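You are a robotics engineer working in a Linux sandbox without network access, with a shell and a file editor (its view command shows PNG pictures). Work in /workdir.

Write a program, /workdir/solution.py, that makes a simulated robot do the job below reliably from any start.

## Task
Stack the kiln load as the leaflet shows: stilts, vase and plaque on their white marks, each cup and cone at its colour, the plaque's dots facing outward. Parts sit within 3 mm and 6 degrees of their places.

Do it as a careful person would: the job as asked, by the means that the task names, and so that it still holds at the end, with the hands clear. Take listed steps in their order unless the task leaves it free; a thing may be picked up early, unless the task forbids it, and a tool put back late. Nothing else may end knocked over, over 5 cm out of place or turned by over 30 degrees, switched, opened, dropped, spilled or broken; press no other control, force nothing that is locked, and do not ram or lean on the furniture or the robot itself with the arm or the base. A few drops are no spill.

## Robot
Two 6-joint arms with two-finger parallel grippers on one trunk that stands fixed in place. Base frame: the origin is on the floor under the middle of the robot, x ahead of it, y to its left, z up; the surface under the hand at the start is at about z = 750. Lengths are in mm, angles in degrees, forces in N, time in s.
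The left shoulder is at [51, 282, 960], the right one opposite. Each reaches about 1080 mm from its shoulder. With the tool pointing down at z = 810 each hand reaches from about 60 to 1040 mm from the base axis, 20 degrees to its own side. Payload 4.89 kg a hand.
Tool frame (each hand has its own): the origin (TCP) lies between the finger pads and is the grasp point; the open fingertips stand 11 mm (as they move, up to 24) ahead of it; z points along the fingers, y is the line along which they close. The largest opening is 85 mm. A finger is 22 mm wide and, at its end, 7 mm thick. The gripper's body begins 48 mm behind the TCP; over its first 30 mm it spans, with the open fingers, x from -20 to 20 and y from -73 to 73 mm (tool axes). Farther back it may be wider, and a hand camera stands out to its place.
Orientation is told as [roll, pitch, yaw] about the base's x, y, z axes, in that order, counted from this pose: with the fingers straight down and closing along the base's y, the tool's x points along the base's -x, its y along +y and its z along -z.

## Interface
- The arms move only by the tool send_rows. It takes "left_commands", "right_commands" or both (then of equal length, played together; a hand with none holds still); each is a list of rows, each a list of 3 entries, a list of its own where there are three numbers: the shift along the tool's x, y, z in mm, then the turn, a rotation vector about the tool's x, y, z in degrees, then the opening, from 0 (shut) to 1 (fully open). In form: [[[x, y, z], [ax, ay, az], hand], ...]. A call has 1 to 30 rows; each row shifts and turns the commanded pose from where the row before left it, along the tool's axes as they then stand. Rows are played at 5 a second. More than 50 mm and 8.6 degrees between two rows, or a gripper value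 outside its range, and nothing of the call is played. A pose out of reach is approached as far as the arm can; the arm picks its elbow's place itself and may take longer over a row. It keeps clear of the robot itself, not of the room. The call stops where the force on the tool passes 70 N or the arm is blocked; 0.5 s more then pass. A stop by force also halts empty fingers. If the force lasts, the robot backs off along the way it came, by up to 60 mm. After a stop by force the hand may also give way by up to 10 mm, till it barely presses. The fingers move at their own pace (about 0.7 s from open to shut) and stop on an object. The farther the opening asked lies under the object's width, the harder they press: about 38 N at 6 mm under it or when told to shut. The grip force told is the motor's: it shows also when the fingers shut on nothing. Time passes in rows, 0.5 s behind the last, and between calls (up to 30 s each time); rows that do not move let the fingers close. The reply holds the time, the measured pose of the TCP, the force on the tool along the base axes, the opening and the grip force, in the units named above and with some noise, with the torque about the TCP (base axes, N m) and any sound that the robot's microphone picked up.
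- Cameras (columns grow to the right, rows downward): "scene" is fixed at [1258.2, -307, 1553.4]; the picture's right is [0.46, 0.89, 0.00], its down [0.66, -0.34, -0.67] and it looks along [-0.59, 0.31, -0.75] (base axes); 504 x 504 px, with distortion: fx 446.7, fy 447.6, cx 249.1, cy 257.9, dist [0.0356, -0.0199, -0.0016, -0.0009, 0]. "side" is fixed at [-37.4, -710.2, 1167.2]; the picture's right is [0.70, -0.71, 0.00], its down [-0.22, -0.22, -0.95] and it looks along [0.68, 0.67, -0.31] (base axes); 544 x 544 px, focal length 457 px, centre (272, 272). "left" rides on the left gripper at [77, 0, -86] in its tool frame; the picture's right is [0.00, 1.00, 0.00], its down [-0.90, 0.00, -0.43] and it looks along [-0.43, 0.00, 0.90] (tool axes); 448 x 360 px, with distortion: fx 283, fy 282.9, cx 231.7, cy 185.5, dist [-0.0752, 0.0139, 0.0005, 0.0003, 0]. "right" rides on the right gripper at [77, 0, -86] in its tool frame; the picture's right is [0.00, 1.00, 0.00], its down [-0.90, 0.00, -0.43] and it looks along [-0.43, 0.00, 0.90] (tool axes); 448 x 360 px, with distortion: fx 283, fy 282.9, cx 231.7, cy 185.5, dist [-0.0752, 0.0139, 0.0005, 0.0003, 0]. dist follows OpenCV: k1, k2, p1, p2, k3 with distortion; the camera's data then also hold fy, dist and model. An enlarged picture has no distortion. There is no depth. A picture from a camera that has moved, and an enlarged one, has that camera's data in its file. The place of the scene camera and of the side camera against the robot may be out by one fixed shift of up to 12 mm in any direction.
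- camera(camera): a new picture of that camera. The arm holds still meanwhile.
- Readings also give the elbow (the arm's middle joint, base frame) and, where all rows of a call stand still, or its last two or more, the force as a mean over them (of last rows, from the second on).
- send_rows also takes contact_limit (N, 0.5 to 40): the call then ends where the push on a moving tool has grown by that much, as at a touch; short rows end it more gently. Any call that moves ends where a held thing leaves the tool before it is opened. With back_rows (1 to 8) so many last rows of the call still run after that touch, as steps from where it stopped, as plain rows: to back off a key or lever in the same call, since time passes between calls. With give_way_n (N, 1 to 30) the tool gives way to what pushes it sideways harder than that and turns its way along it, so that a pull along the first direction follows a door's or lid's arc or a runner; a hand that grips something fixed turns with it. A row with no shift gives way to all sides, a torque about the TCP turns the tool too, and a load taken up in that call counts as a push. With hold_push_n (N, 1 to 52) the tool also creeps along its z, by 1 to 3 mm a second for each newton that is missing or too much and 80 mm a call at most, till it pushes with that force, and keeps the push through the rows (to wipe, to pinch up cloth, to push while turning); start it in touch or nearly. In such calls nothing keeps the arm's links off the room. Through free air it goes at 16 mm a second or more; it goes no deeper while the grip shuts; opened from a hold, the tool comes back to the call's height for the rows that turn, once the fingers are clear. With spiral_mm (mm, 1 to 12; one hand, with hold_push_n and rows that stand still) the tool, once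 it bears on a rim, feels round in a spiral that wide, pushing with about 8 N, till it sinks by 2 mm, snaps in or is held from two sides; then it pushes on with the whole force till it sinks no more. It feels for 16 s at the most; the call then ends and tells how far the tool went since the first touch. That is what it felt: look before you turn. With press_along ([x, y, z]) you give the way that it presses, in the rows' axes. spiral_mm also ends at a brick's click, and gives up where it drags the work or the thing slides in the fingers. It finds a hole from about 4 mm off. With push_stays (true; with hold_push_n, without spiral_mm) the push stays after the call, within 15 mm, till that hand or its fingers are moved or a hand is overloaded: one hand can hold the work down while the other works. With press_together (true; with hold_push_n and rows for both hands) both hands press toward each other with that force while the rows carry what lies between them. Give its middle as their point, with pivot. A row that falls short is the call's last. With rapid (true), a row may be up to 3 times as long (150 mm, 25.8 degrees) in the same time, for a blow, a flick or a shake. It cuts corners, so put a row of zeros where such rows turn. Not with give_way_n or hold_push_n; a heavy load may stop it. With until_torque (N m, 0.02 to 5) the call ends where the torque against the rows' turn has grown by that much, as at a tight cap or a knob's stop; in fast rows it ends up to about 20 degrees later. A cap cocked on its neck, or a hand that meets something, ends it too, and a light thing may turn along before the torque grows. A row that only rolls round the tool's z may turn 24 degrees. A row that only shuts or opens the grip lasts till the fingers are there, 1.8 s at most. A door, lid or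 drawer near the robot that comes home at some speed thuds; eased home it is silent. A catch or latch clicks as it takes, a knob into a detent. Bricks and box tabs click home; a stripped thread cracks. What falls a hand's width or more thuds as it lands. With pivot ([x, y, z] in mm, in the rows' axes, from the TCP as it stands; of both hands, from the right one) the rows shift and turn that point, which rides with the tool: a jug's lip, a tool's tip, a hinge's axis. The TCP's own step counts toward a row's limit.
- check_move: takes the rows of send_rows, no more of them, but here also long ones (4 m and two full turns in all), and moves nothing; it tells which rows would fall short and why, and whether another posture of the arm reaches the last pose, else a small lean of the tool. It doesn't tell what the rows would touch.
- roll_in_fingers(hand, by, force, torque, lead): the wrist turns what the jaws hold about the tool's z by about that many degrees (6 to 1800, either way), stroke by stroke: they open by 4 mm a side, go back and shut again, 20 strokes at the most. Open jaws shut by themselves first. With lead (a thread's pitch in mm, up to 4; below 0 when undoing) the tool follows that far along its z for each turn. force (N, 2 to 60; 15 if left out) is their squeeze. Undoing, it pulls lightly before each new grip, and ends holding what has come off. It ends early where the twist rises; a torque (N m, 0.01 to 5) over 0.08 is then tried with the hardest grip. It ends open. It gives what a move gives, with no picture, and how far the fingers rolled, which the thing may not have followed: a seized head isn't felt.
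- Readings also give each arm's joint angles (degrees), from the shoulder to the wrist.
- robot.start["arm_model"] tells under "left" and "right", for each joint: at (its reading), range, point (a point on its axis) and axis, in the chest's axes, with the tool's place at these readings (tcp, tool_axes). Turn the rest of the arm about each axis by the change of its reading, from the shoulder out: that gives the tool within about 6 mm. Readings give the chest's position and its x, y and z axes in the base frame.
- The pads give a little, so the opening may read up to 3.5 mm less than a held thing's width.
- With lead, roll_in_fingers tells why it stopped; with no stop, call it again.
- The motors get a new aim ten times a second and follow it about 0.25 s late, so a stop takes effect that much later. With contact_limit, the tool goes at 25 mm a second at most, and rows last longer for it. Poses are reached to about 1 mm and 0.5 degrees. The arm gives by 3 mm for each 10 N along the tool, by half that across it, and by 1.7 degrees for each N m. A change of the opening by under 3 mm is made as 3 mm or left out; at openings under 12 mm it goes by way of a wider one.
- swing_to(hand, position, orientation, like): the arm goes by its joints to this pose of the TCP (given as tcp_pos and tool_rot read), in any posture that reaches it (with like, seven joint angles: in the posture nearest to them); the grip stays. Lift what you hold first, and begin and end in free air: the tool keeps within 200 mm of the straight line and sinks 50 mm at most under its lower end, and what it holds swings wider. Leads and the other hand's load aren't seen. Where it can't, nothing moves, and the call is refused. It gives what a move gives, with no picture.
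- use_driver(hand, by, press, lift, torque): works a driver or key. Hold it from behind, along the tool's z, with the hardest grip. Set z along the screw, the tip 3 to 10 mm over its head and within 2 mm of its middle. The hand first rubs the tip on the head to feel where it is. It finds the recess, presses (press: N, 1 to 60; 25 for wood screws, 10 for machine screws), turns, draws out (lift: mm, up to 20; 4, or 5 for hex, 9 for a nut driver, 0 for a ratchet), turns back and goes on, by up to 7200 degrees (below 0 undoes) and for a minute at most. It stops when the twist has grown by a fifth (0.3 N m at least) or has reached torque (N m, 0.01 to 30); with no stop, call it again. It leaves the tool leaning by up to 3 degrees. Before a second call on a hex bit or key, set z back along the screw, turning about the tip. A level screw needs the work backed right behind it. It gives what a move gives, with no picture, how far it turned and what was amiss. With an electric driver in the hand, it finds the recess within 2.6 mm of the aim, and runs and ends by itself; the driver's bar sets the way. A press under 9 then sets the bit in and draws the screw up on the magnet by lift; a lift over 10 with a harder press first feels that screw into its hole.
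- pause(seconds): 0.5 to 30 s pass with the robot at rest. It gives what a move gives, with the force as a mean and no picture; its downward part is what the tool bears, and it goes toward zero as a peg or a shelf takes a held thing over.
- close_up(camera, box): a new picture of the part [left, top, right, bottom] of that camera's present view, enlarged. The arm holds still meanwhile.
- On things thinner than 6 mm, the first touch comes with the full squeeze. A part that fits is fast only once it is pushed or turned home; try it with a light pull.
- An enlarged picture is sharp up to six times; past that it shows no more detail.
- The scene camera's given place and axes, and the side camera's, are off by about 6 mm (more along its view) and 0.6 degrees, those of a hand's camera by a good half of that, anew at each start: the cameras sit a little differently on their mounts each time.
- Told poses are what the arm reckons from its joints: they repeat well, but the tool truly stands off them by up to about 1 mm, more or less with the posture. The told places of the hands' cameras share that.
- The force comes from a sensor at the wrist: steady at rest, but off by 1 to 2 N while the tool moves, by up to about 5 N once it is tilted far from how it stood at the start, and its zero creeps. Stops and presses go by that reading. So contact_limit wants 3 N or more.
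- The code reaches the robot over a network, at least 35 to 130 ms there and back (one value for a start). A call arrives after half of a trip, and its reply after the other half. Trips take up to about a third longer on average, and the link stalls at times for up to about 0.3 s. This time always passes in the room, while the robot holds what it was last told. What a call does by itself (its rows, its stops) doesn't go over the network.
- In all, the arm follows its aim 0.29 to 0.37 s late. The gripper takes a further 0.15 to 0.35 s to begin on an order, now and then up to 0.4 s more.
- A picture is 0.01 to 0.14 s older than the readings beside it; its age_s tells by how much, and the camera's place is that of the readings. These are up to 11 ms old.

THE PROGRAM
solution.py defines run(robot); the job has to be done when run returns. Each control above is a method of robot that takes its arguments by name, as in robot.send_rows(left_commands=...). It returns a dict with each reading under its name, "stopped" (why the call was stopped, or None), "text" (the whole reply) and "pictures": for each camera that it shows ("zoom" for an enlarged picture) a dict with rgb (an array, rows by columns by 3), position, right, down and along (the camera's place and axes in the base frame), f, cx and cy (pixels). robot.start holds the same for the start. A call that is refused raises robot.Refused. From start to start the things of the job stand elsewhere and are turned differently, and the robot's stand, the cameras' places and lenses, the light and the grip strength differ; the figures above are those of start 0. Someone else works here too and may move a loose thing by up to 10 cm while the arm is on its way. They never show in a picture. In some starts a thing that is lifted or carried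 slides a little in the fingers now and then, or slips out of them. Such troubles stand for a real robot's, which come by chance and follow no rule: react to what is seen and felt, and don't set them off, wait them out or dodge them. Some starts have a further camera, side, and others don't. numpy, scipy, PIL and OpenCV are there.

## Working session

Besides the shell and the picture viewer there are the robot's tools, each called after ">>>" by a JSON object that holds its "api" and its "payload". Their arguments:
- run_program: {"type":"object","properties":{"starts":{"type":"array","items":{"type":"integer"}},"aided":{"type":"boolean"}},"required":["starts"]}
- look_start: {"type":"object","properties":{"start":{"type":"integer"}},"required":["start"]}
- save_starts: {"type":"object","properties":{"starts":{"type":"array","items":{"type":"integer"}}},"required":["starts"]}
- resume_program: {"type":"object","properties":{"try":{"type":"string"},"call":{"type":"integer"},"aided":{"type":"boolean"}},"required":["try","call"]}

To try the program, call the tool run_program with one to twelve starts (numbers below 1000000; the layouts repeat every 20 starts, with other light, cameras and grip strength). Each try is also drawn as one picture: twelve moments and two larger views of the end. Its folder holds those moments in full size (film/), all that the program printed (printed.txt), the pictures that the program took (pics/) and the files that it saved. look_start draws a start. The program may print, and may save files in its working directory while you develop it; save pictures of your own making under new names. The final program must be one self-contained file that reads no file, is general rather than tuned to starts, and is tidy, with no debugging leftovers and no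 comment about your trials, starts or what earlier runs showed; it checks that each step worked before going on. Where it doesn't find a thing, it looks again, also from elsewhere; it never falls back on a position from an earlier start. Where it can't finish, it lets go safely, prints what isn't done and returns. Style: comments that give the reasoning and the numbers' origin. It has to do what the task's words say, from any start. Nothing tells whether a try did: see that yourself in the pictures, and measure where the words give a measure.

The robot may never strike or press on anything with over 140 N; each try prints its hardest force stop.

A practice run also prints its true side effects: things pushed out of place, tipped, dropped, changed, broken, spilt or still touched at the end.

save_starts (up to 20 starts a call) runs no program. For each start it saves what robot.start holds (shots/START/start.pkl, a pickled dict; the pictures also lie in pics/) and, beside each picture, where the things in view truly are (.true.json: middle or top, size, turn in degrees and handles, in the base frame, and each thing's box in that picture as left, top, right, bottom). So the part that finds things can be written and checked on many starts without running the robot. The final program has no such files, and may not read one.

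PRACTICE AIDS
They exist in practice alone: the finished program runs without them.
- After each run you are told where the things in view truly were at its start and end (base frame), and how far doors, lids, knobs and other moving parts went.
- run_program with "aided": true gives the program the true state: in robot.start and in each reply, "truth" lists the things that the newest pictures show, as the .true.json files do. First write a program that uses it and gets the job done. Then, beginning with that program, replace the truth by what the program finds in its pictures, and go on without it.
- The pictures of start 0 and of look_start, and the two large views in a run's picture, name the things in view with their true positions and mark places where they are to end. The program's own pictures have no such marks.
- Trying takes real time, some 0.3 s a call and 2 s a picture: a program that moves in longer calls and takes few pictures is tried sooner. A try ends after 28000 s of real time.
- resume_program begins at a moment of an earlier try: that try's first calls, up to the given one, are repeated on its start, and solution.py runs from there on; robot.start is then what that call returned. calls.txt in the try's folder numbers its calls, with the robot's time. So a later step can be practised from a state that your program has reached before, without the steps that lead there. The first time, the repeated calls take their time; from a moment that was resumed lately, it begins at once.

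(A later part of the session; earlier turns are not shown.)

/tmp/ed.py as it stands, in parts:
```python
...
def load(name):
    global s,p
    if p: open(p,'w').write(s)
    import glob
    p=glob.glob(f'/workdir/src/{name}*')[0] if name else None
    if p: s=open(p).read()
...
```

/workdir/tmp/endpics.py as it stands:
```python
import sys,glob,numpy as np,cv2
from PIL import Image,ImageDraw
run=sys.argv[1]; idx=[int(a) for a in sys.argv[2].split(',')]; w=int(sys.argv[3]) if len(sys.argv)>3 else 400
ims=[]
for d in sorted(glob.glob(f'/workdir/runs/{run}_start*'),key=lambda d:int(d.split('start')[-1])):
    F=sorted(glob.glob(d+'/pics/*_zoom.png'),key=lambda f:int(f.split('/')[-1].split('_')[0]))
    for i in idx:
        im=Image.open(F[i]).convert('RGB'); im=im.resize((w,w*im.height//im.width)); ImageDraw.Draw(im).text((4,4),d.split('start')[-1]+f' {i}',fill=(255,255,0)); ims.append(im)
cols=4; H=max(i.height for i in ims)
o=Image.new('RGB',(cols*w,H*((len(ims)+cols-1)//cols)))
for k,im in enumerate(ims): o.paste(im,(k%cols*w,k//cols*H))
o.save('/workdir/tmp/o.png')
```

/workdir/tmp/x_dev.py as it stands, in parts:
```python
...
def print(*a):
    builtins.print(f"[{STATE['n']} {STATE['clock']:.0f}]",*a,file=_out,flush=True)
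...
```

View /workdir/tmp/o.png

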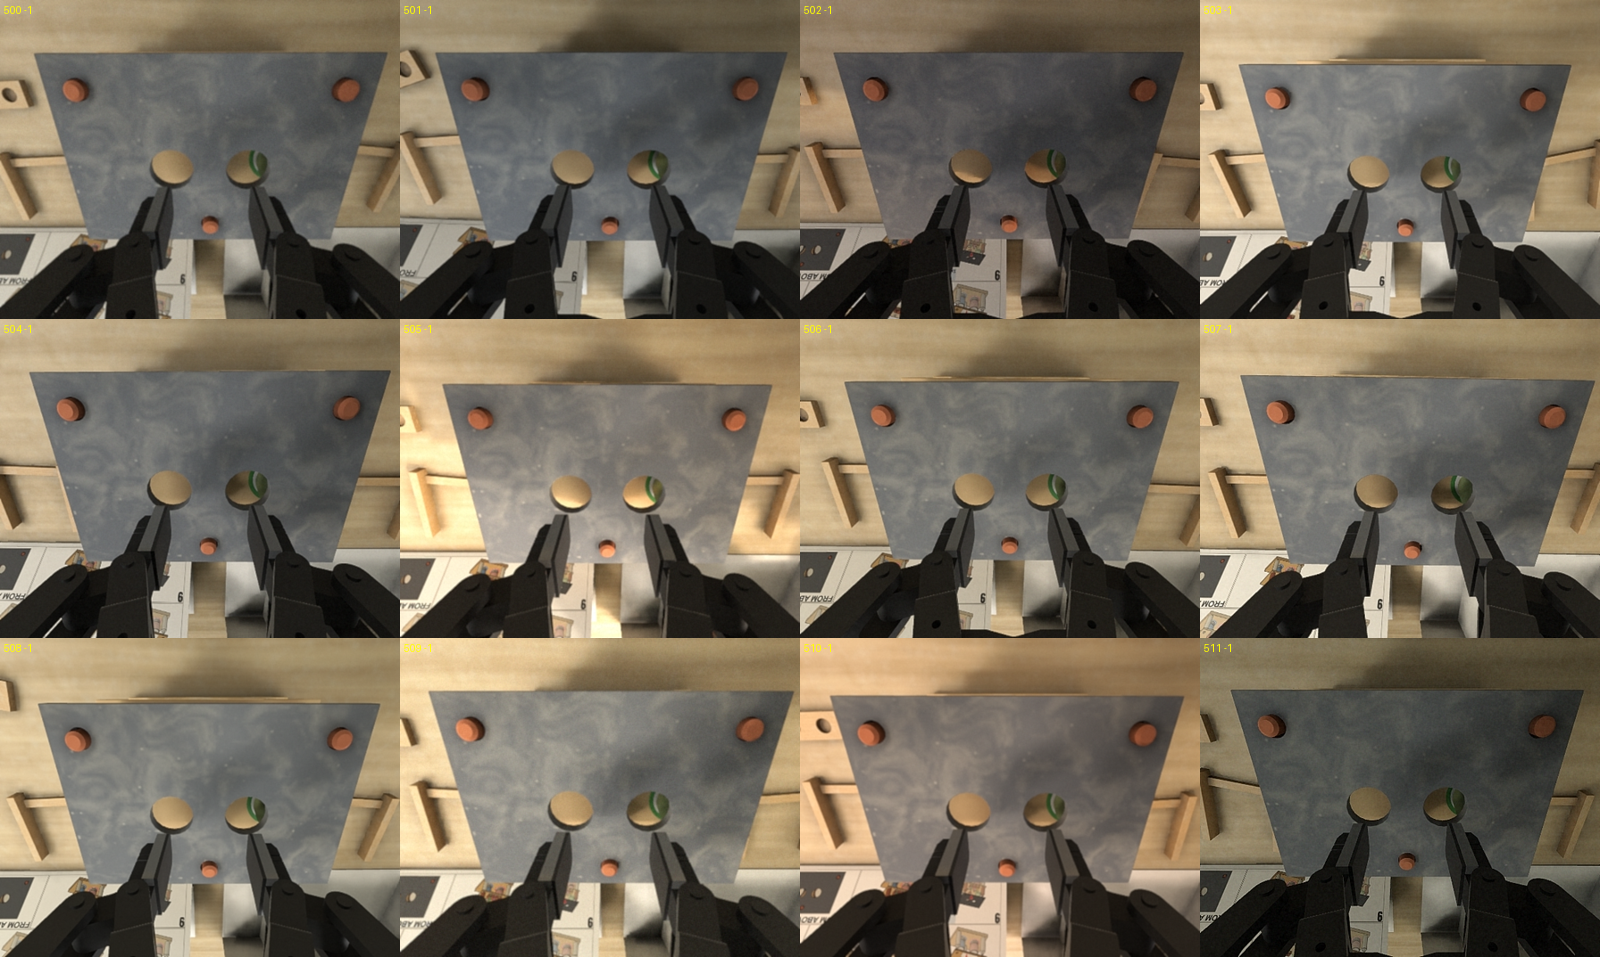

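```bash
cd /workdir && cat > tmp/endcones.py <<'EOF'
# crops the plaque from the last inspection pictures of each try
import sys,glob,json,numpy as np,cv2
from PIL import Image,ImageDraw
run=sys.argv[1]; SL=json.loads(sys.argv[2]); w=400
ims=[]
for d in sorted(glob.glob(f'/workdir/runs/{run}_start*'),key=lambda d:int(d.split('start')[-1])):
    n=d.split('start')[-1]; sx,sy=SL[n]
    F=sorted(glob.glob(d+'/pics/*_zoom.png'),key=lambda f:int(f.split('/')[-1].split('_')[0]))
    best=None
    for f in F[-14:-6]:
        p=json.load(open(f[:-3]+'json')); c=np.array(p['position']); t=np.array([sx-48,sy,890.])
        v=t-c; z=v@p['along']
        if z<50: continue
        u=p['f']*(v@p['right'])/z+p['cx']; r=p['f']*(v@p['down'])/z+p['cy']
        im=Image.open(f)
        if not(60<u<im.width-60 and 30<r<im.height-30): continue
        s=abs(v[1])-v[0]*0.5
        if best is None or s<best[0]: best=s,f,u,r,p['f']/z,v
    s,f,u,r,k,v=best; print(n,f.split('/')[-1],v.round())
    im=Image.open(f).convert('RGB').crop((int(u-105*k),int(r-80*k),int(u+105*k),int(r+78*k))).resize((w,300),Image.LANCZOS)
    ImageDraw.Draw(im).text((4,4),n,fill=(255,255,0)); ims.append(im)
o=Image.new('RGB',(4*w,300*((len(ims)+3)//4)))
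for k,im in enumerate(ims): o.paste(im,(k%4*w,k//4*300))
o.save('/workdir/tmp/o.png')
EOF
python3 tmp/endcones.py 041 '{"500":[700,0],"501":[650,100],"502":[700,0],"503":[800,0],"504":[650,0],"505":[650,100],"506":[700,0],"507":[700,0],"508":[700,0],"509":[750,0],"510":[700,100],"511":[750,0]}'
```

```text
500 463_zoom.png [ 110.    1. -235.]
501 428_zoom.png [ 108.    0. -237.]
502 424_zoom.png [ 108.    0. -235.]
503 513_zoom.png [ 109.   -2. -237.]
504 453_zoom.png [ 110.   -1. -236.]
505 470_zoom.png [ 110.   -2. -236.]
506 470_zoom.png [ 109.   -1. -236.]
507 423_zoom.png [ 109.    2. -235.]
508 425_zoom.png [ 111.    0. -236.]
509 423_zoom.png [ 110.    1. -236.]
510 518_zoom.png [ 110.    0. -235.]
511 430_zoom.png [ 112.   -1. -236.]
```

View /workdir/tmp/o.png

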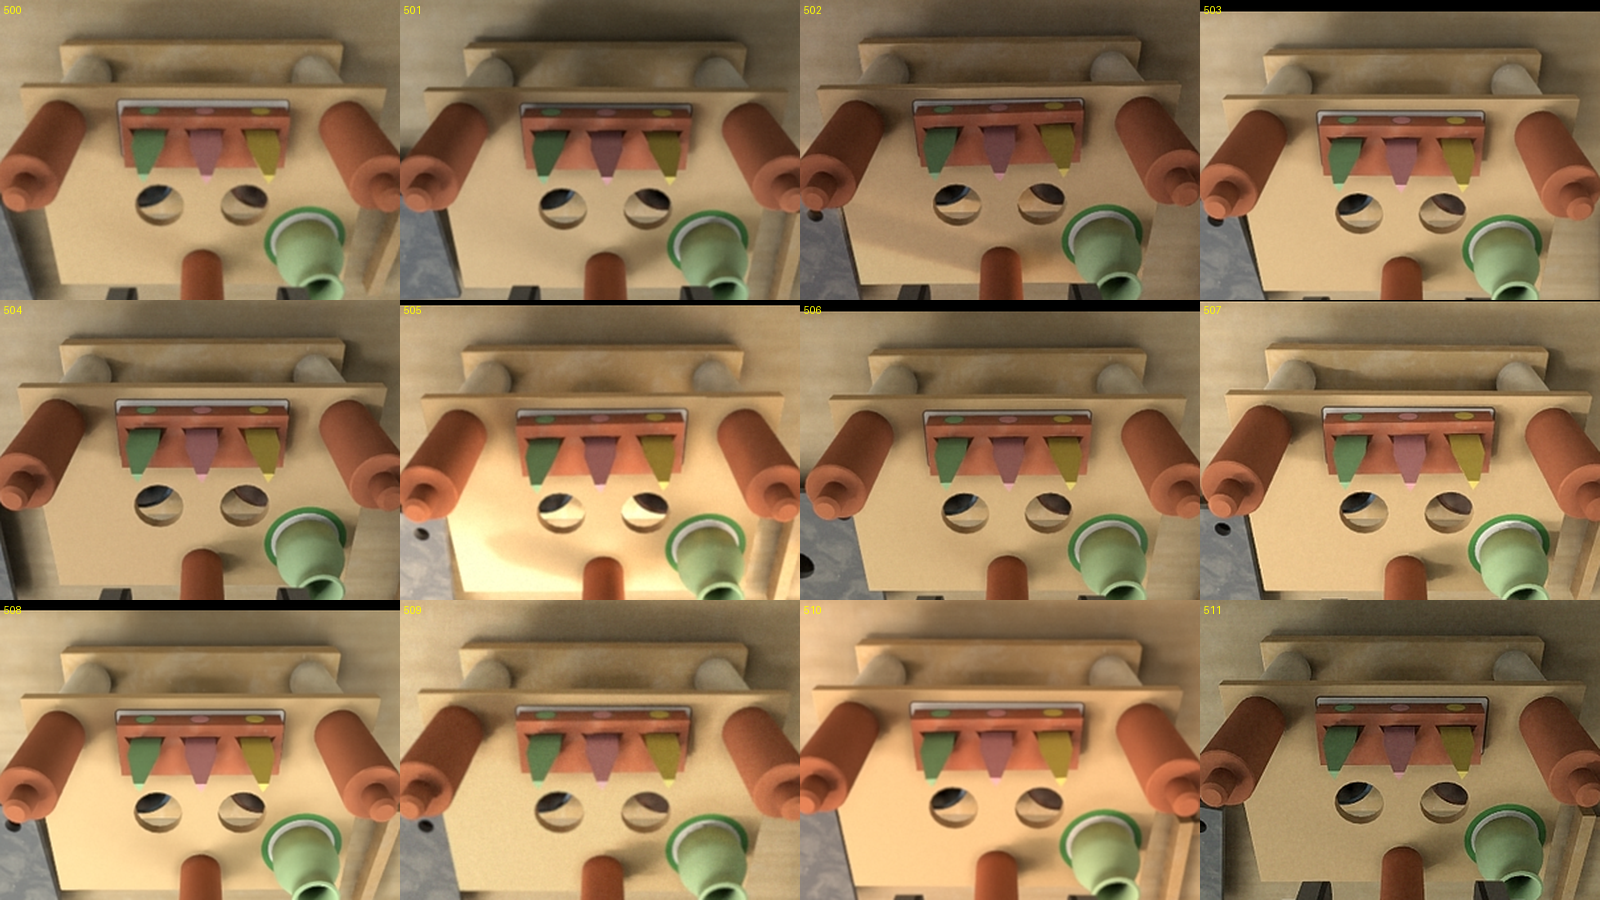

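>>> {"api": "run_program", "payload": {"starts": [512,513,514,515,516,517,518,519], "aided": false}}

```text
start 512: the program ran to its end; ended at 887 s after 444 calls; force stops 0; side effects: none; picture: runs/042_start512/film.png
truly, at the start (base frame, mm): tall kiln prop middle [855.0, 368.0, 801.0], turned -174.0 degrees; tall kiln prop middle [573.0, -62.0, 801.0], turned 114.0 degrees; tall kiln prop middle [580.0, 67.0, 801.0], turned -26.0 degrees; short kiln prop middle [823.0, 1.0, 793.0], turned 80.0 degrees; short kiln prop middle [779.0, -472.0, 793.0], turned 99.0 degrees; short kiln prop middle [627.0, -168.0, 793.0], turned 118.0 degrees; kiln stilt middle [649.0, 177.0, 759.0], turned -9.0 degrees; unfired pink cup middle [422.0, 264.0, 773.0], turned 43.0 degrees; kiln stilt middle [573.0, 155.0, 759.0], turned -173.0 degrees; unfired blue cup middle [534.0, 319.0, 773.0], turned 111.0 degrees; kiln shelf middle [829.0, 226.0, 776.0], turned -96.0 degrees; kiln cover middle [829.0, -219.0, 776.0], turned -87.0 degrees; unfired green vase middle [607.0, -394.0, 776.0], turned -81.0 degrees; cone plaque middle [704.0, -177.0, 758.0], turned -66.0 degrees; yellow witness cone middle [729.0, -393.0, 777.0], turned -1.0 degrees; pink witness cone middle [733.0, -271.0, 754.0], turned -87.0 degrees
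truly, at the end (base frame, mm): tall kiln prop middle [650.0, -79.0, 820.0], turned -159.0 degrees; tall kiln prop middle [651.0, 80.0, 820.0], turned 129.0 degrees; tall kiln prop middle [752.0, 0.0, 820.0], turned -11.0 degrees; short kiln prop middle [752.0, -1.0, 907.0], turned 65.0 degrees; short kiln prop middle [650.0, -80.0, 907.0], turned 158.0 degrees; short kiln prop middle [651.0, 80.0, 907.0], turned 118.0 degrees; kiln stilt middle [700.0, 43.0, 779.0], turned 30.0 degrees; unfired pink cup middle [701.0, 42.0, 811.0], turned 28.0 degrees; kiln stilt middle [700.0, -44.0, 779.0], turned 150.0 degrees; unfired blue cup middle [700.0, -43.0, 811.0], turned 81.0 degrees; kiln shelf middle [701.0, 0.0, 859.0], turned -90.0 degrees; kiln cover middle [700.0, 0.0, 938.0], turned -90.0 degrees; unfired green vase middle [733.0, 68.0, 890.0], turned -36.0 degrees; cone plaque middle [654.0, 0.0, 872.0], turned -89.0 degrees; yellow witness cone middle [650.0, 31.0, 897.0], turned 30.0 degrees; pink witness cone middle [654.0, 0.0, 897.0], turned -89.0 degrees
The load is stacked.

start 513: the program ran to its end; ended at 799 s after 444 calls; force stops 0; side effects: none; picture: runs/042_start513/film.png
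truly, at the start (base frame, mm): tall kiln prop middle [434.0, -57.0, 801.0], turned 151.0 degrees; tall kiln prop middle [484.0, 64.0, 801.0], turned 104.0 degrees; tall kiln prop middle [530.0, -89.0, 801.0], turned -171.0 degrees; short kiln prop middle [640.0, -440.0, 793.0], turned 10.0 degrees; short kiln prop middle [511.0, 8.0, 793.0], turned 65.0 degrees; short kiln prop middle [577.0, -290.0, 793.0], turned 171.0 degrees; kiln stilt middle [628.0, 157.0, 759.0], turned -10.0 degrees; unfired pink cup middle [538.0, 179.0, 773.0], turned 11.0 degrees; kiln stilt middle [610.0, 244.0, 759.0], turned 10.0 degrees; unfired blue cup middle [679.0, 391.0, 773.0], turned 103.0 degrees; kiln shelf middle [769.0, 235.0, 776.0], turned -83.0 degrees; kiln cover middle [779.0, -238.0, 776.0], turned -94.0 degrees; unfired green vase middle [416.0, -246.0, 776.0], turned 54.0 degrees; cone plaque middle [549.0, -223.0, 758.0], turned -25.0 degrees; yellow witness cone middle [820.0, -400.0, 777.0], turned -29.0 degrees; pink witness cone middle [658.0, -255.0, 777.0], turned 70.0 degrees
truly, at the end (base frame, mm): tall kiln prop middle [601.0, -80.0, 820.0], turned 136.0 degrees; tall kiln prop middle [601.0, 80.0, 820.0], turned 104.0 degrees; tall kiln prop middle [703.0, 0.0, 820.0], turned -141.0 degrees; short kiln prop middle [600.0, -80.0, 907.0], turned 69.0 degrees; short kiln prop middle [703.0, -1.0, 907.0], turned 65.0 degrees; short kiln prop middle [601.0, 79.0, 907.0], turned -144.0 degrees; kiln stilt middle [651.0, 43.0, 779.0], turned 30.0 degrees; unfired pink cup middle [650.0, 42.0, 811.0], turned 11.0 degrees; kiln stilt middle [650.0, -44.0, 779.0], turned 30.0 degrees; unfired blue cup middle [650.0, -43.0, 811.0], turned 73.0 degrees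; kiln shelf middle [651.0, 0.0, 859.0], turned -90.0 degrees; kiln cover middle [651.0, 0.0, 938.0], turned -90.0 degrees; unfired green vase middle [683.0, 67.0, 890.0], turned 83.0 degrees; cone plaque middle [605.0, -1.0, 872.0], turned -90.0 degrees; yellow witness cone middle [601.0, 31.0, 897.0], turned 30.0 degrees; pink witness cone middle [602.0, -3.0, 897.0], turned 150.0 degrees
Looking again, because the stilt is not where it was.
The load is stacked.

start 514: the program ran to its end; ended at 821 s after 440 calls; force stops 0; side effects: none; picture: runs/042_start514/film.png
truly, at the start (base frame, mm): tall kiln prop middle [907.0, 82.0, 801.0], turned -10.0 degrees; tall kiln prop middle [617.0, 48.0, 801.0], turned -42.0 degrees; tall kiln prop middle [627.0, 270.0, 801.0], turned -179.0 degrees; short kiln prop middle [589.0, -27.0, 793.0], turned -68.0 degrees; short kiln prop middle [688.0, -477.0, 793.0], turned -114.0 degrees; short kiln prop middle [904.0, -432.0, 793.0], turned -153.0 degrees; kiln stilt middle [753.0, 151.0, 759.0], turned 54.0 degrees; unfired pink cup middle [602.0, 427.0, 773.0], turned -119.0 degrees; kiln stilt middle [696.0, 251.0, 759.0], turned 36.0 degrees; unfired blue cup middle [828.0, 402.0, 773.0], turned 8.0 degrees; kiln shelf middle [926.0, 249.0, 776.0], turned -91.0 degrees; kiln cover middle [907.0, -241.0, 776.0], turned -91.0 degrees; unfired green vase middle [635.0, -412.0, 776.0], turned 26.0 degrees; cone plaque middle [673.0, -203.0, 758.0], turned 94.0 degrees; yellow witness cone middle [883.0, -387.0, 777.0], turned 124.0 degrees; pink witness cone middle [676.0, -285.0, 777.0], turned 134.0 degrees
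truly, at the end (base frame, mm): tall kiln prop middle [852.0, -1.0, 820.0], turned -10.0 degrees; tall kiln prop middle [751.0, 80.0, 820.0], turned -42.0 degrees; tall kiln prop middle [751.0, -80.0, 820.0], turned -164.0 degrees; short kiln prop middle [851.0, 0.0, 907.0], turned -67.0 degrees; short kiln prop middle [751.0, -80.0, 907.0], turned -54.0 degrees; short kiln prop middle [751.0, 80.0, 907.0], turned -93.0 degrees; kiln stilt middle [800.0, 43.0, 779.0], turned 30.0 degrees; unfired pink cup middle [800.0, 44.0, 811.0], turned -179.0 degrees; kiln stilt middle [800.0, -44.0, 779.0], turned 30.0 degrees; unfired blue cup middle [800.0, -44.0, 811.0], turned -37.0 degrees; kiln shelf middle [801.0, 0.0, 859.0], turned -90.0 degrees; kiln cover middle [800.0, 0.0, 938.0], turned -90.0 degrees; unfired green vase middle [832.0, 67.0, 890.0], turned 71.0 degrees; cone plaque middle [754.0, 0.0, 872.0], turned -90.0 degrees; yellow witness cone middle [750.0, 28.0, 897.0], turned 151.0 degrees; pink witness cone middle [755.0, 0.0, 897.0], turned -89.0 degrees
Looking again, because the blue cup is not where it was.
The load is stacked.

start 515: the program ran to its end; ended at 749 s after 402 calls; force stops 0; side effects: none; picture: runs/042_start515/film.png
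truly, at the start (base frame, mm): tall kiln prop middle [813.0, -65.0, 801.0], turned -104.0 degrees; tall kiln prop middle [433.0, 195.0, 801.0], turned -38.0 degrees; tall kiln prop middle [572.0, 108.0, 801.0], turned -37.0 degrees; short kiln prop middle [650.0, -144.0, 793.0], turned 111.0 degrees; short kiln prop middle [597.0, -121.0, 793.0], turned -177.0 degrees; short kiln prop middle [543.0, 171.0, 793.0], turned -119.0 degrees; kiln stilt middle [684.0, 163.0, 759.0], turned 152.0 degrees; unfired pink cup middle [419.0, 392.0, 773.0], turned -40.0 degrees; kiln stilt middle [668.0, 263.0, 759.0], turned 64.0 degrees; unfired blue cup middle [582.0, 281.0, 773.0], turned -129.0 degrees; kiln shelf middle [807.0, 242.0, 776.0], turned -87.0 degrees; kiln cover middle [810.0, -226.0, 776.0], turned -87.0 degrees; unfired green vase middle [487.0, -293.0, 776.0], turned 132.0 degrees; cone plaque middle [542.0, -179.0, 758.0], turned -178.0 degrees; yellow witness cone middle [787.0, -421.0, 777.0], turned -10.0 degrees; pink witness cone middle [632.0, -295.0, 777.0], turned 58.0 degrees
truly, at the end (base frame, mm): tall kiln prop middle [752.0, 0.0, 820.0], turned -119.0 degrees; tall kiln prop middle [651.0, -80.0, 820.0], turned -8.0 degrees; tall kiln prop middle [650.0, 79.0, 820.0], turned -37.0 degrees; short kiln prop middle [753.0, 0.0, 907.0], turned -8.0 degrees; short kiln prop middle [650.0, -80.0, 907.0], turned -148.0 degrees; short kiln prop middle [651.0, 80.0, 907.0], turned -149.0 degrees; kiln stilt middle [700.0, 43.0, 779.0], turned 150.0 degrees; unfired pink cup middle [700.0, 42.0, 811.0], turned -67.0 degrees; kiln stilt middle [700.0, -43.0, 779.0], turned 30.0 degrees; unfired blue cup middle [700.0, -43.0, 811.0], turned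 -159.0 degrees; kiln shelf middle [701.0, -1.0, 859.0], turned -90.0 degrees; kiln cover middle [701.0, -1.0, 938.0], turned -90.0 degrees; unfired green vase middle [733.0, 68.0, 890.0], turned 161.0 degrees; cone plaque middle [654.0, -2.0, 872.0], turned -89.0 degrees; yellow witness cone middle [651.0, 31.0, 897.0], turned 30.0 degrees; pink witness cone middle [651.0, -4.0, 897.0], turned 151.0 degrees
The load is stacked.

start 516: the program ran to its end; ended at 783 s after 401 calls; force stops 0; side effects: none; picture: runs/042_start516/film.png
truly, at the start (base frame, mm): tall kiln prop middle [667.0, 359.0, 801.0], turned 86.0 degrees; tall kiln prop middle [608.0, 160.0, 801.0], turned 13.0 degrees; tall kiln prop middle [828.0, 312.0, 801.0], turned -119.0 degrees; short kiln prop middle [550.0, -72.0, 793.0], turned 83.0 degrees; short kiln prop middle [941.0, -48.0, 793.0], turned -125.0 degrees; short kiln prop middle [627.0, -25.0, 793.0], turned -115.0 degrees; kiln stilt middle [824.0, 140.0, 759.0], turned 90.0 degrees; unfired pink cup middle [604.0, 430.0, 773.0], turned -136.0 degrees; kiln stilt middle [732.0, 165.0, 759.0], turned 120.0 degrees; unfired blue cup middle [724.0, 345.0, 773.0], turned 179.0 degrees; kiln shelf middle [936.0, 258.0, 776.0], turned -91.0 degrees; kiln cover middle [905.0, -235.0, 776.0], turned -90.0 degrees; unfired green vase middle [637.0, -413.0, 776.0], turned 93.0 degrees; cone plaque middle [683.0, -173.0, 758.0], turned -56.0 degrees; yellow witness cone middle [803.0, -336.0, 777.0], turned -111.0 degrees; pink witness cone middle [787.0, -194.0, 781.0], turned -94.0 degrees
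truly, at the end (base frame, mm): tall kiln prop middle [750.0, -81.0, 820.0], turned 101.0 degrees; tall kiln prop middle [852.0, 0.0, 820.0], turned 27.0 degrees; tall kiln prop middle [750.0, 80.0, 820.0], turned -134.0 degrees; short kiln prop middle [750.0, -80.0, 907.0], turned 112.0 degrees; short kiln prop middle [852.0, 0.0, 907.0], turned -65.0 degrees; short kiln prop middle [751.0, 81.0, 907.0], turned -146.0 degrees; kiln stilt middle [800.0, 43.0, 779.0], turned 30.0 degrees; unfired pink cup middle [801.0, 42.0, 811.0], turned 179.0 degrees; kiln stilt middle [801.0, -43.0, 779.0], turned 150.0 degrees; unfired blue cup middle [801.0, -43.0, 811.0], turned 149.0 degrees; kiln shelf middle [800.0, 0.0, 859.0], turned -90.0 degrees; kiln cover middle [800.0, 0.0, 938.0], turned -90.0 degrees; unfired green vase middle [833.0, 67.0, 890.0], turned 138.0 degrees; cone plaque middle [754.0, 0.0, 872.0], turned -90.0 degrees; yellow witness cone middle [753.0, 29.0, 897.0], turned -89.0 degrees; pink witness cone middle [751.0, -3.0, 897.0], turned 150.0 degrees
The load is stacked.

start 517: the program ran to its end; ended at 887 s after 474 calls; force stops 0; side effects: none; picture: runs/042_start517/film.png
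truly, at the start (base frame, mm): tall kiln prop middle [568.0, -82.0, 801.0], turned -80.0 degrees; tall kiln prop middle [564.0, 20.0, 801.0], turned 49.0 degrees; tall kiln prop middle [554.0, 294.0, 801.0], turned -18.0 degrees; short kiln prop middle [469.0, 84.0, 793.0], turned -93.0 degrees; short kiln prop middle [511.0, -116.0, 793.0], turned -29.0 degrees; short kiln prop middle [601.0, -446.0, 793.0], turned -157.0 degrees; kiln stilt middle [574.0, 155.0, 759.0], turned -62.0 degrees; unfired pink cup middle [547.0, 429.0, 773.0], turned 33.0 degrees; kiln stilt middle [628.0, 286.0, 759.0], turned -164.0 degrees; unfired blue cup middle [651.0, 411.0, 773.0], turned 161.0 degrees; kiln shelf middle [807.0, 238.0, 776.0], turned -86.0 degrees; kiln cover middle [816.0, -242.0, 776.0], turned -92.0 degrees; unfired green vase middle [564.0, -305.0, 776.0], turned -120.0 degrees; cone plaque middle [604.0, -176.0, 758.0], turned 90.0 degrees; yellow witness cone middle [792.0, -374.0, 777.0], turned -79.0 degrees; pink witness cone middle [518.0, -206.0, 777.0], turned -89.0 degrees
truly, at the end (base frame, mm): tall kiln prop middle [650.0, 81.0, 820.0], turned -65.0 degrees; tall kiln prop middle [753.0, 0.0, 820.0], turned 64.0 degrees; tall kiln prop middle [651.0, -80.0, 820.0], turned -3.0 degrees; short kiln prop middle [650.0, 80.0, 907.0], turned -123.0 degrees; short kiln prop middle [752.0, 1.0, 907.0], turned 13.0 degrees; short kiln prop middle [651.0, -80.0, 907.0], turned -97.0 degrees; kiln stilt middle [700.0, 43.0, 779.0], turned -90.0 degrees; unfired pink cup middle [700.0, 43.0, 811.0], turned -12.0 degrees; kiln stilt middle [700.0, -43.0, 779.0], turned 150.0 degrees; unfired blue cup middle [700.0, -43.0, 811.0], turned 146.0 degrees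; kiln shelf middle [700.0, 0.0, 859.0], turned -90.0 degrees; kiln cover middle [700.0, 0.0, 938.0], turned -90.0 degrees; unfired green vase middle [732.0, 68.0, 890.0], turned -75.0 degrees; cone plaque middle [653.0, 0.0, 872.0], turned -89.0 degrees; yellow witness cone middle [649.0, 31.0, 897.0], turned 30.0 degrees; pink witness cone middle [650.0, -2.0, 897.0], turned 151.0 degrees
Looking again, because the left arm was stopped: stopped in row 5 (left hand): the held thing left the tool; the commanded pose is now the measured one.
The load is stacked.

start 518: the program ran to its end; ended at 855 s after 448 calls; force stops 0; side effects: none; picture: runs/042_start518/film.png
truly, at the start (base frame, mm): tall kiln prop middle [851.0, 371.0, 801.0], turned -153.0 degrees; tall kiln prop middle [605.0, -126.0, 801.0], turned -33.0 degrees; tall kiln prop middle [590.0, 142.0, 801.0], turned 32.0 degrees; short kiln prop middle [600.0, -49.0, 793.0], turned 35.0 degrees; short kiln prop middle [593.0, 26.0, 793.0], turned 14.0 degrees; short kiln prop middle [721.0, -465.0, 793.0], turned -1.0 degrees; kiln stilt middle [708.0, 171.0, 759.0], turned 157.0 degrees; unfired pink cup middle [604.0, 312.0, 773.0], turned 140.0 degrees; kiln stilt middle [622.0, 209.0, 759.0], turned 79.0 degrees; unfired blue cup middle [722.0, 364.0, 773.0], turned 107.0 degrees; kiln shelf middle [842.0, 231.0, 776.0], turned -89.0 degrees; kiln cover middle [850.0, -226.0, 776.0], turned -96.0 degrees; unfired green vase middle [655.0, -437.0, 776.0], turned -68.0 degrees; cone plaque middle [635.0, -215.0, 758.0], turned -124.0 degrees; yellow witness cone middle [799.0, -426.0, 777.0], turned 119.0 degrees; pink witness cone middle [730.0, -312.0, 781.0],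 turned -95.0 degrees
truly, at the end (base frame, mm): tall kiln prop middle [701.0, -81.0, 820.0], turned -138.0 degrees; tall kiln prop middle [802.0, 0.0, 820.0], turned -8.0 degrees; tall kiln prop middle [701.0, 80.0, 820.0], turned 32.0 degrees; short kiln prop middle [802.0, -1.0, 907.0], turned 51.0 degrees; short kiln prop middle [700.0, 80.0, 907.0], turned -16.0 degrees; short kiln prop middle [700.0, -81.0, 907.0], turned 54.0 degrees; kiln stilt middle [750.0, 43.0, 779.0], turned 150.0 degrees; unfired pink cup middle [750.0, 43.0, 811.0], turned 125.0 degrees; kiln stilt middle [750.0, -43.0, 779.0], turned 150.0 degrees; unfired blue cup middle [750.0, -43.0, 811.0], turned 77.0 degrees; kiln shelf middle [750.0, -1.0, 859.0], turned -90.0 degrees; kiln cover middle [751.0, -1.0, 938.0], turned -90.0 degrees; unfired green vase middle [782.0, 67.0, 890.0], turned 22.0 degrees; cone plaque middle [704.0, -1.0, 872.0], turned -90.0 degrees; yellow witness cone middle [701.0, 27.0, 897.0], turned 149.0 degrees; pink witness cone middle [700.0, -2.0, 897.0], turned 150.0 degrees
Looking again, because the right arm was stopped: stopped in row 5 (right hand): the held thing left the tool; the commanded pose is now the measured one.
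The load is stacked.

start 519: the program ran to its end; ended at 812 s after 446 calls; force stops 0; side effects: none; picture: runs/042_start519/film.png
truly, at the start (base frame, mm): tall kiln prop middle [965.0, 74.0, 801.0], turned 104.0 degrees; tall kiln prop middle [685.0, 19.0, 801.0], turned -57.0 degrees; tall kiln prop middle [666.0, 130.0, 801.0], turned -140.0 degrees; short kiln prop middle [534.0, -56.0, 793.0], turned -53.0 degrees; short kiln prop middle [971.0, -59.0, 793.0], turned -33.0 degrees; short kiln prop middle [659.0, -64.0, 793.0], turned 95.0 degrees; kiln stilt middle [739.0, 178.0, 759.0], turned -16.0 degrees; unfired pink cup middle [620.0, 304.0, 773.0], turned 10.0 degrees; kiln stilt middle [697.0, 256.0, 759.0], turned 85.0 degrees; unfired blue cup middle [712.0, 398.0, 773.0], turned -173.0 degrees; kiln shelf middle [899.0, 232.0, 776.0], turned -87.0 degrees; kiln cover middle [917.0, -262.0, 776.0], turned -81.0 degrees; unfired green vase middle [624.0, -399.0, 776.0], turned -139.0 degrees; cone plaque middle [767.0, -175.0, 758.0], turned -71.0 degrees; yellow witness cone middle [720.0, -409.0, 777.0], turned 33.0 degrees; pink witness cone middle [663.0, -233.0, 777.0], turned -118.0 degrees
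truly, at the end (base frame, mm): tall kiln prop middle [852.0, 1.0, 820.0], turned 104.0 degrees; tall kiln prop middle [751.0, 80.0, 820.0], turned -57.0 degrees; tall kiln prop middle [750.0, -80.0, 820.0], turned -155.0 degrees; short kiln prop middle [751.0, -80.0, 907.0], turned -32.0 degrees; short kiln prop middle [853.0, 0.0, 907.0], turned -63.0 degrees; short kiln prop middle [751.0, 80.0, 907.0], turned 80.0 degrees; kiln stilt middle [800.0, 42.0, 779.0], turned -90.0 degrees; unfired pink cup middle [800.0, 43.0, 811.0], turned -3.0 degrees; kiln stilt middle [800.0, -43.0, 779.0], turned 30.0 degrees; unfired blue cup middle [800.0, -43.0, 811.0], turned 157.0 degrees; kiln shelf middle [800.0, 0.0, 859.0], turned -90.0 degrees; kiln cover middle [801.0, 0.0, 938.0], turned -90.0 degrees; unfired green vase middle [833.0, 68.0, 890.0], turned -94.0 degrees; cone plaque middle [755.0, 1.0, 872.0], turned -90.0 degrees; yellow witness cone middle [752.0, 32.0, 897.0], turned 29.0 degrees; pink witness cone middle [752.0, -1.0, 897.0], turned 150.0 degrees
Looking again, because the pink cup is not where it was.
The load is stacked.
```

```bash
cd /workdir && cmp solution.py runs/041_start500/solution.py && cmp solution.py runs/042_start519/solution.py && echo same && python3 tmp/endcones.py 042 '{"512":[700,0],"513":[650,0],"514":[800,0],"515":[700,0],"516":[800,0],"517":[700,0],"518":[750,0],"519":[800,0]}' && cp tmp/o.png tmp/o1.png && python3 tmp/endpics.py 042 -1 300; cat runs/04[12]_start*/printed.txt | cut -c1-110 | sort | uniq -c
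```

```text
same
512 468_zoom.png [ 109.    0. -237.]
513 466_zoom.png [ 108.    1. -238.]
514 466_zoom.png [ 110.   -0. -238.]
515 425_zoom.png [ 108.    3. -236.]
516 425_zoom.png [ 110.    1. -236.]
517 499_zoom.png [ 109.   -0. -235.]
518 472_zoom.png [ 110.    2. -237.]
519 471_zoom.png [ 109.    2. -237.]
      1 Looking again, because the blue cup is not where it was.
      1 Looking again, because the left arm was stopped: stopped in row 5 (left hand): the held thing left the tool; t
      2 Looking again, because the pink cup is not where it was.
      1 Looking again, because the plaque is not where it was.
      2 Looking again, because the right arm was stopped: stopped in row 5 (right hand): the held thing left the tool;
      1 Looking again, because the stilt is not where it was.
      2 Looking again, because the vase is not where it was.
     20 The load is stacked.
```

View /workdir/tmp/o1.png

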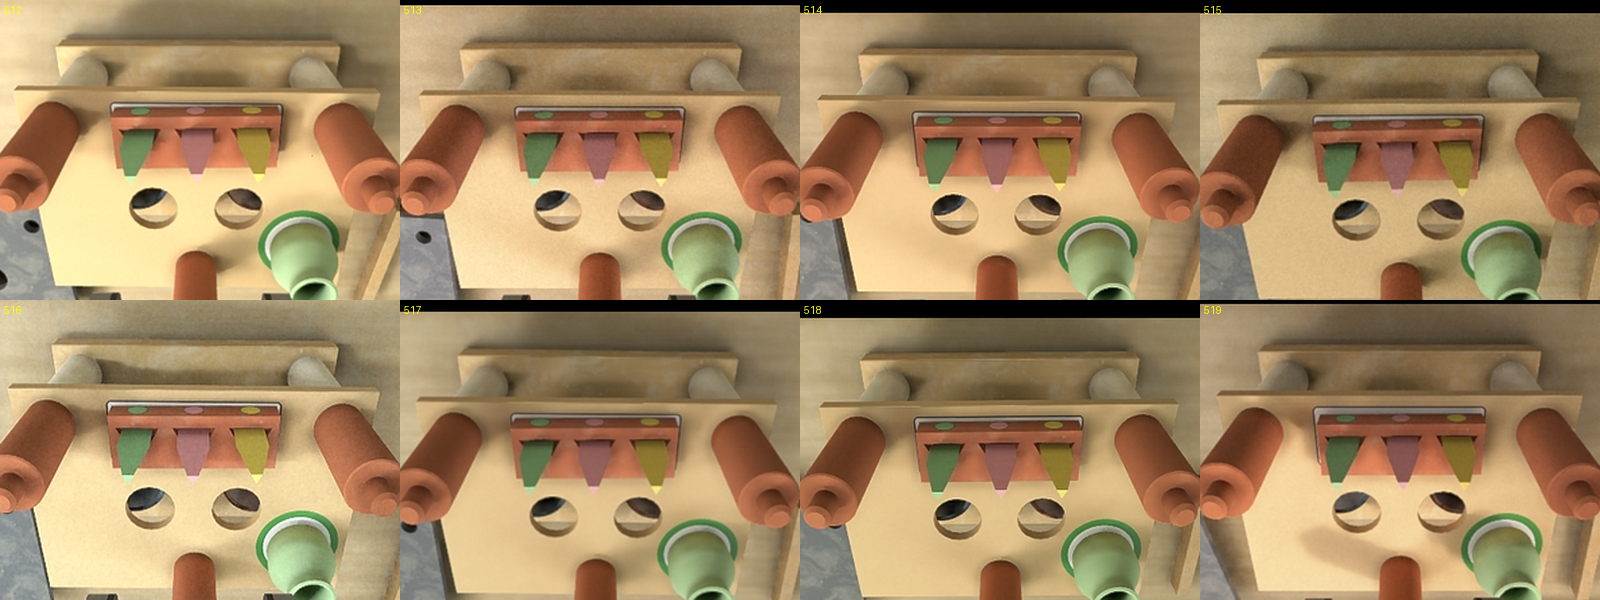

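View /workdir/tmp/o.png

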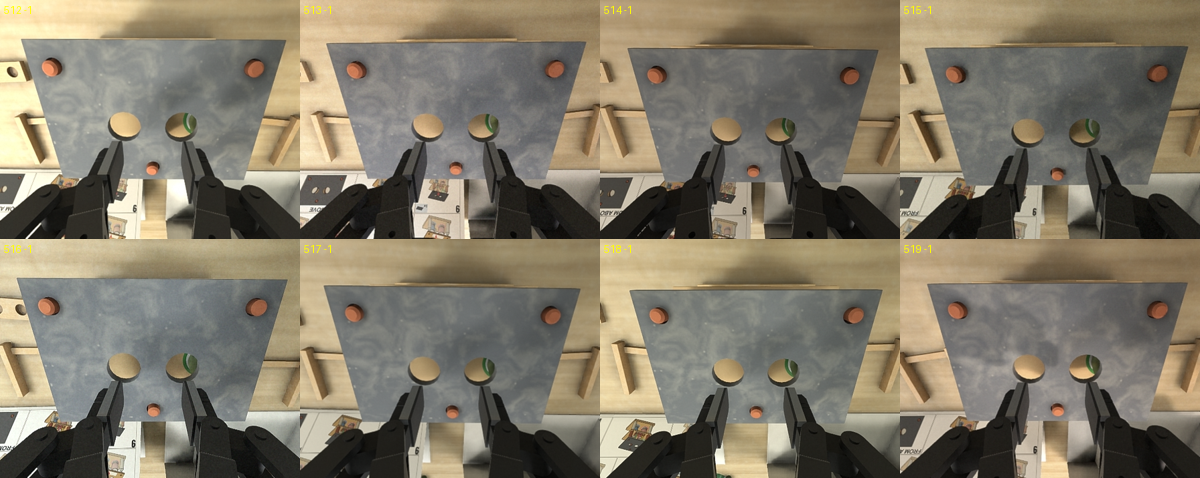

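```bash
cd /workdir && python3 - <<'EOF'
import numpy as np
# (slab), plaque, yellow, pink as reported at the end
D={500:((700,0),(654,1,-90),(655,31,-92),(651,-1,150)),501:((650,100),(605,100,-90),(606,130,-90),(606,100,-90)),502:((700,0),(655,0,-88),(654,30,-89),(652,1,32)),503:((800,0),(754,0,-90),(755,30,-92),(752,2,30)),504:((650,0),(605,0,-90),(601,28,150),(605,-1,-89)),505:((650,100),(604,99,-89),(604,129,-90),(605,99,-88)),506:((700,0),(654,0,-90),(651,32,30),(651,2,31)),507:((700,0),(654,0,-89),(650,31,30),(655,0,-89)),508:((700,0),(654,-1,-90),(651,27,150),(651,2,31)),509:((750,0),(704,-1,-90),(700,28,149),(701,1,31)),510:((700,100),(655,100,-89),(655,130,-86),(652,101,29)),511:((750,0),(705,-1,-90),(702,30,30),(702,-3,150)),512:((700,0),(654,0,-89),(650,31,30),(654,0,-89)),513:((650,0),(605,-1,-90),(601,31,30),(602,-3,150)),514:((800,0),(754,0,-90),(750,28,151),(755,0,-89)),515:((700,0),(654,-2,-89),(651,31,30),(651,-4,151)),516:((800,0),(754,0,-90),(753,29,-89),(751,-3,150)),517:((700,0),(653,0,-89),(649,31,30),(650,-2,151)),518:((750,0),(704,-1,-90),(701,27,149),(700,-2,150)),519:((800,0),(755,1,-90),(752,32,29),(752,-1,150))}
W=[]
for n,(s,p,y,k) in D.items():
    W.append((np.hypot(p[0]-s[0]+46,p[1]-s[1]),abs(p[2]+90),n,'plaque'))
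    for c,dy,nm in((y,30,'yellow'),(k,0,'pink')):
        a=np.radians(c[2]+90); o=np.array(c[:2])-2.33*np.array([np.cos(a),np.sin(a)])
        W.append((np.hypot(o[0]-s[0]+48,o[1]-s[1]-dy),abs((c[2]+150)%120-60),n,nm))
print(max(W),max(W,key=lambda w:w[1]))
EOF
grep -n -i "trial\|\bstart [0-9]\|earlier run\|debug\|TODO\|truth\|aided\|open(" solution.py; grep -n "print(" solution.py; python3 -m py_compile solution.py && rm -rf __pycache__ && wc -l solution.py
```

```text
(np.float64(2.3299999999999823), 0, 511, 'yellow') (np.float64(0.6949493343889193), 4, 510, 'yellow')
370:class Trial:
444:    trials = [Trial(views, shape, guess, play, others, frame)
446:    trials.sort(key=lambda trial: -trial.search())
447:    return max((trial.polish() for trial in trials[:4]), key=lambda result: result[1])
492:    def placed(trial):
493:        return slab @ shift(*trial[6:9]) @ turn("z", trial[9])
500:        def misfit(trial):
503:                [(e.offsets(placed(trial), e.view.told @ twist(trial[:6])) - offset)
505:                + [2 * trial / spread])
1987:                print(f"Looking again, because {trouble}.")
1994:                print(f"While clearing away, {trouble}.")
1996:        print(f"Not in place: {', '.join(left)}." if left else "The load is stacked.")
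2000 solution.py
```

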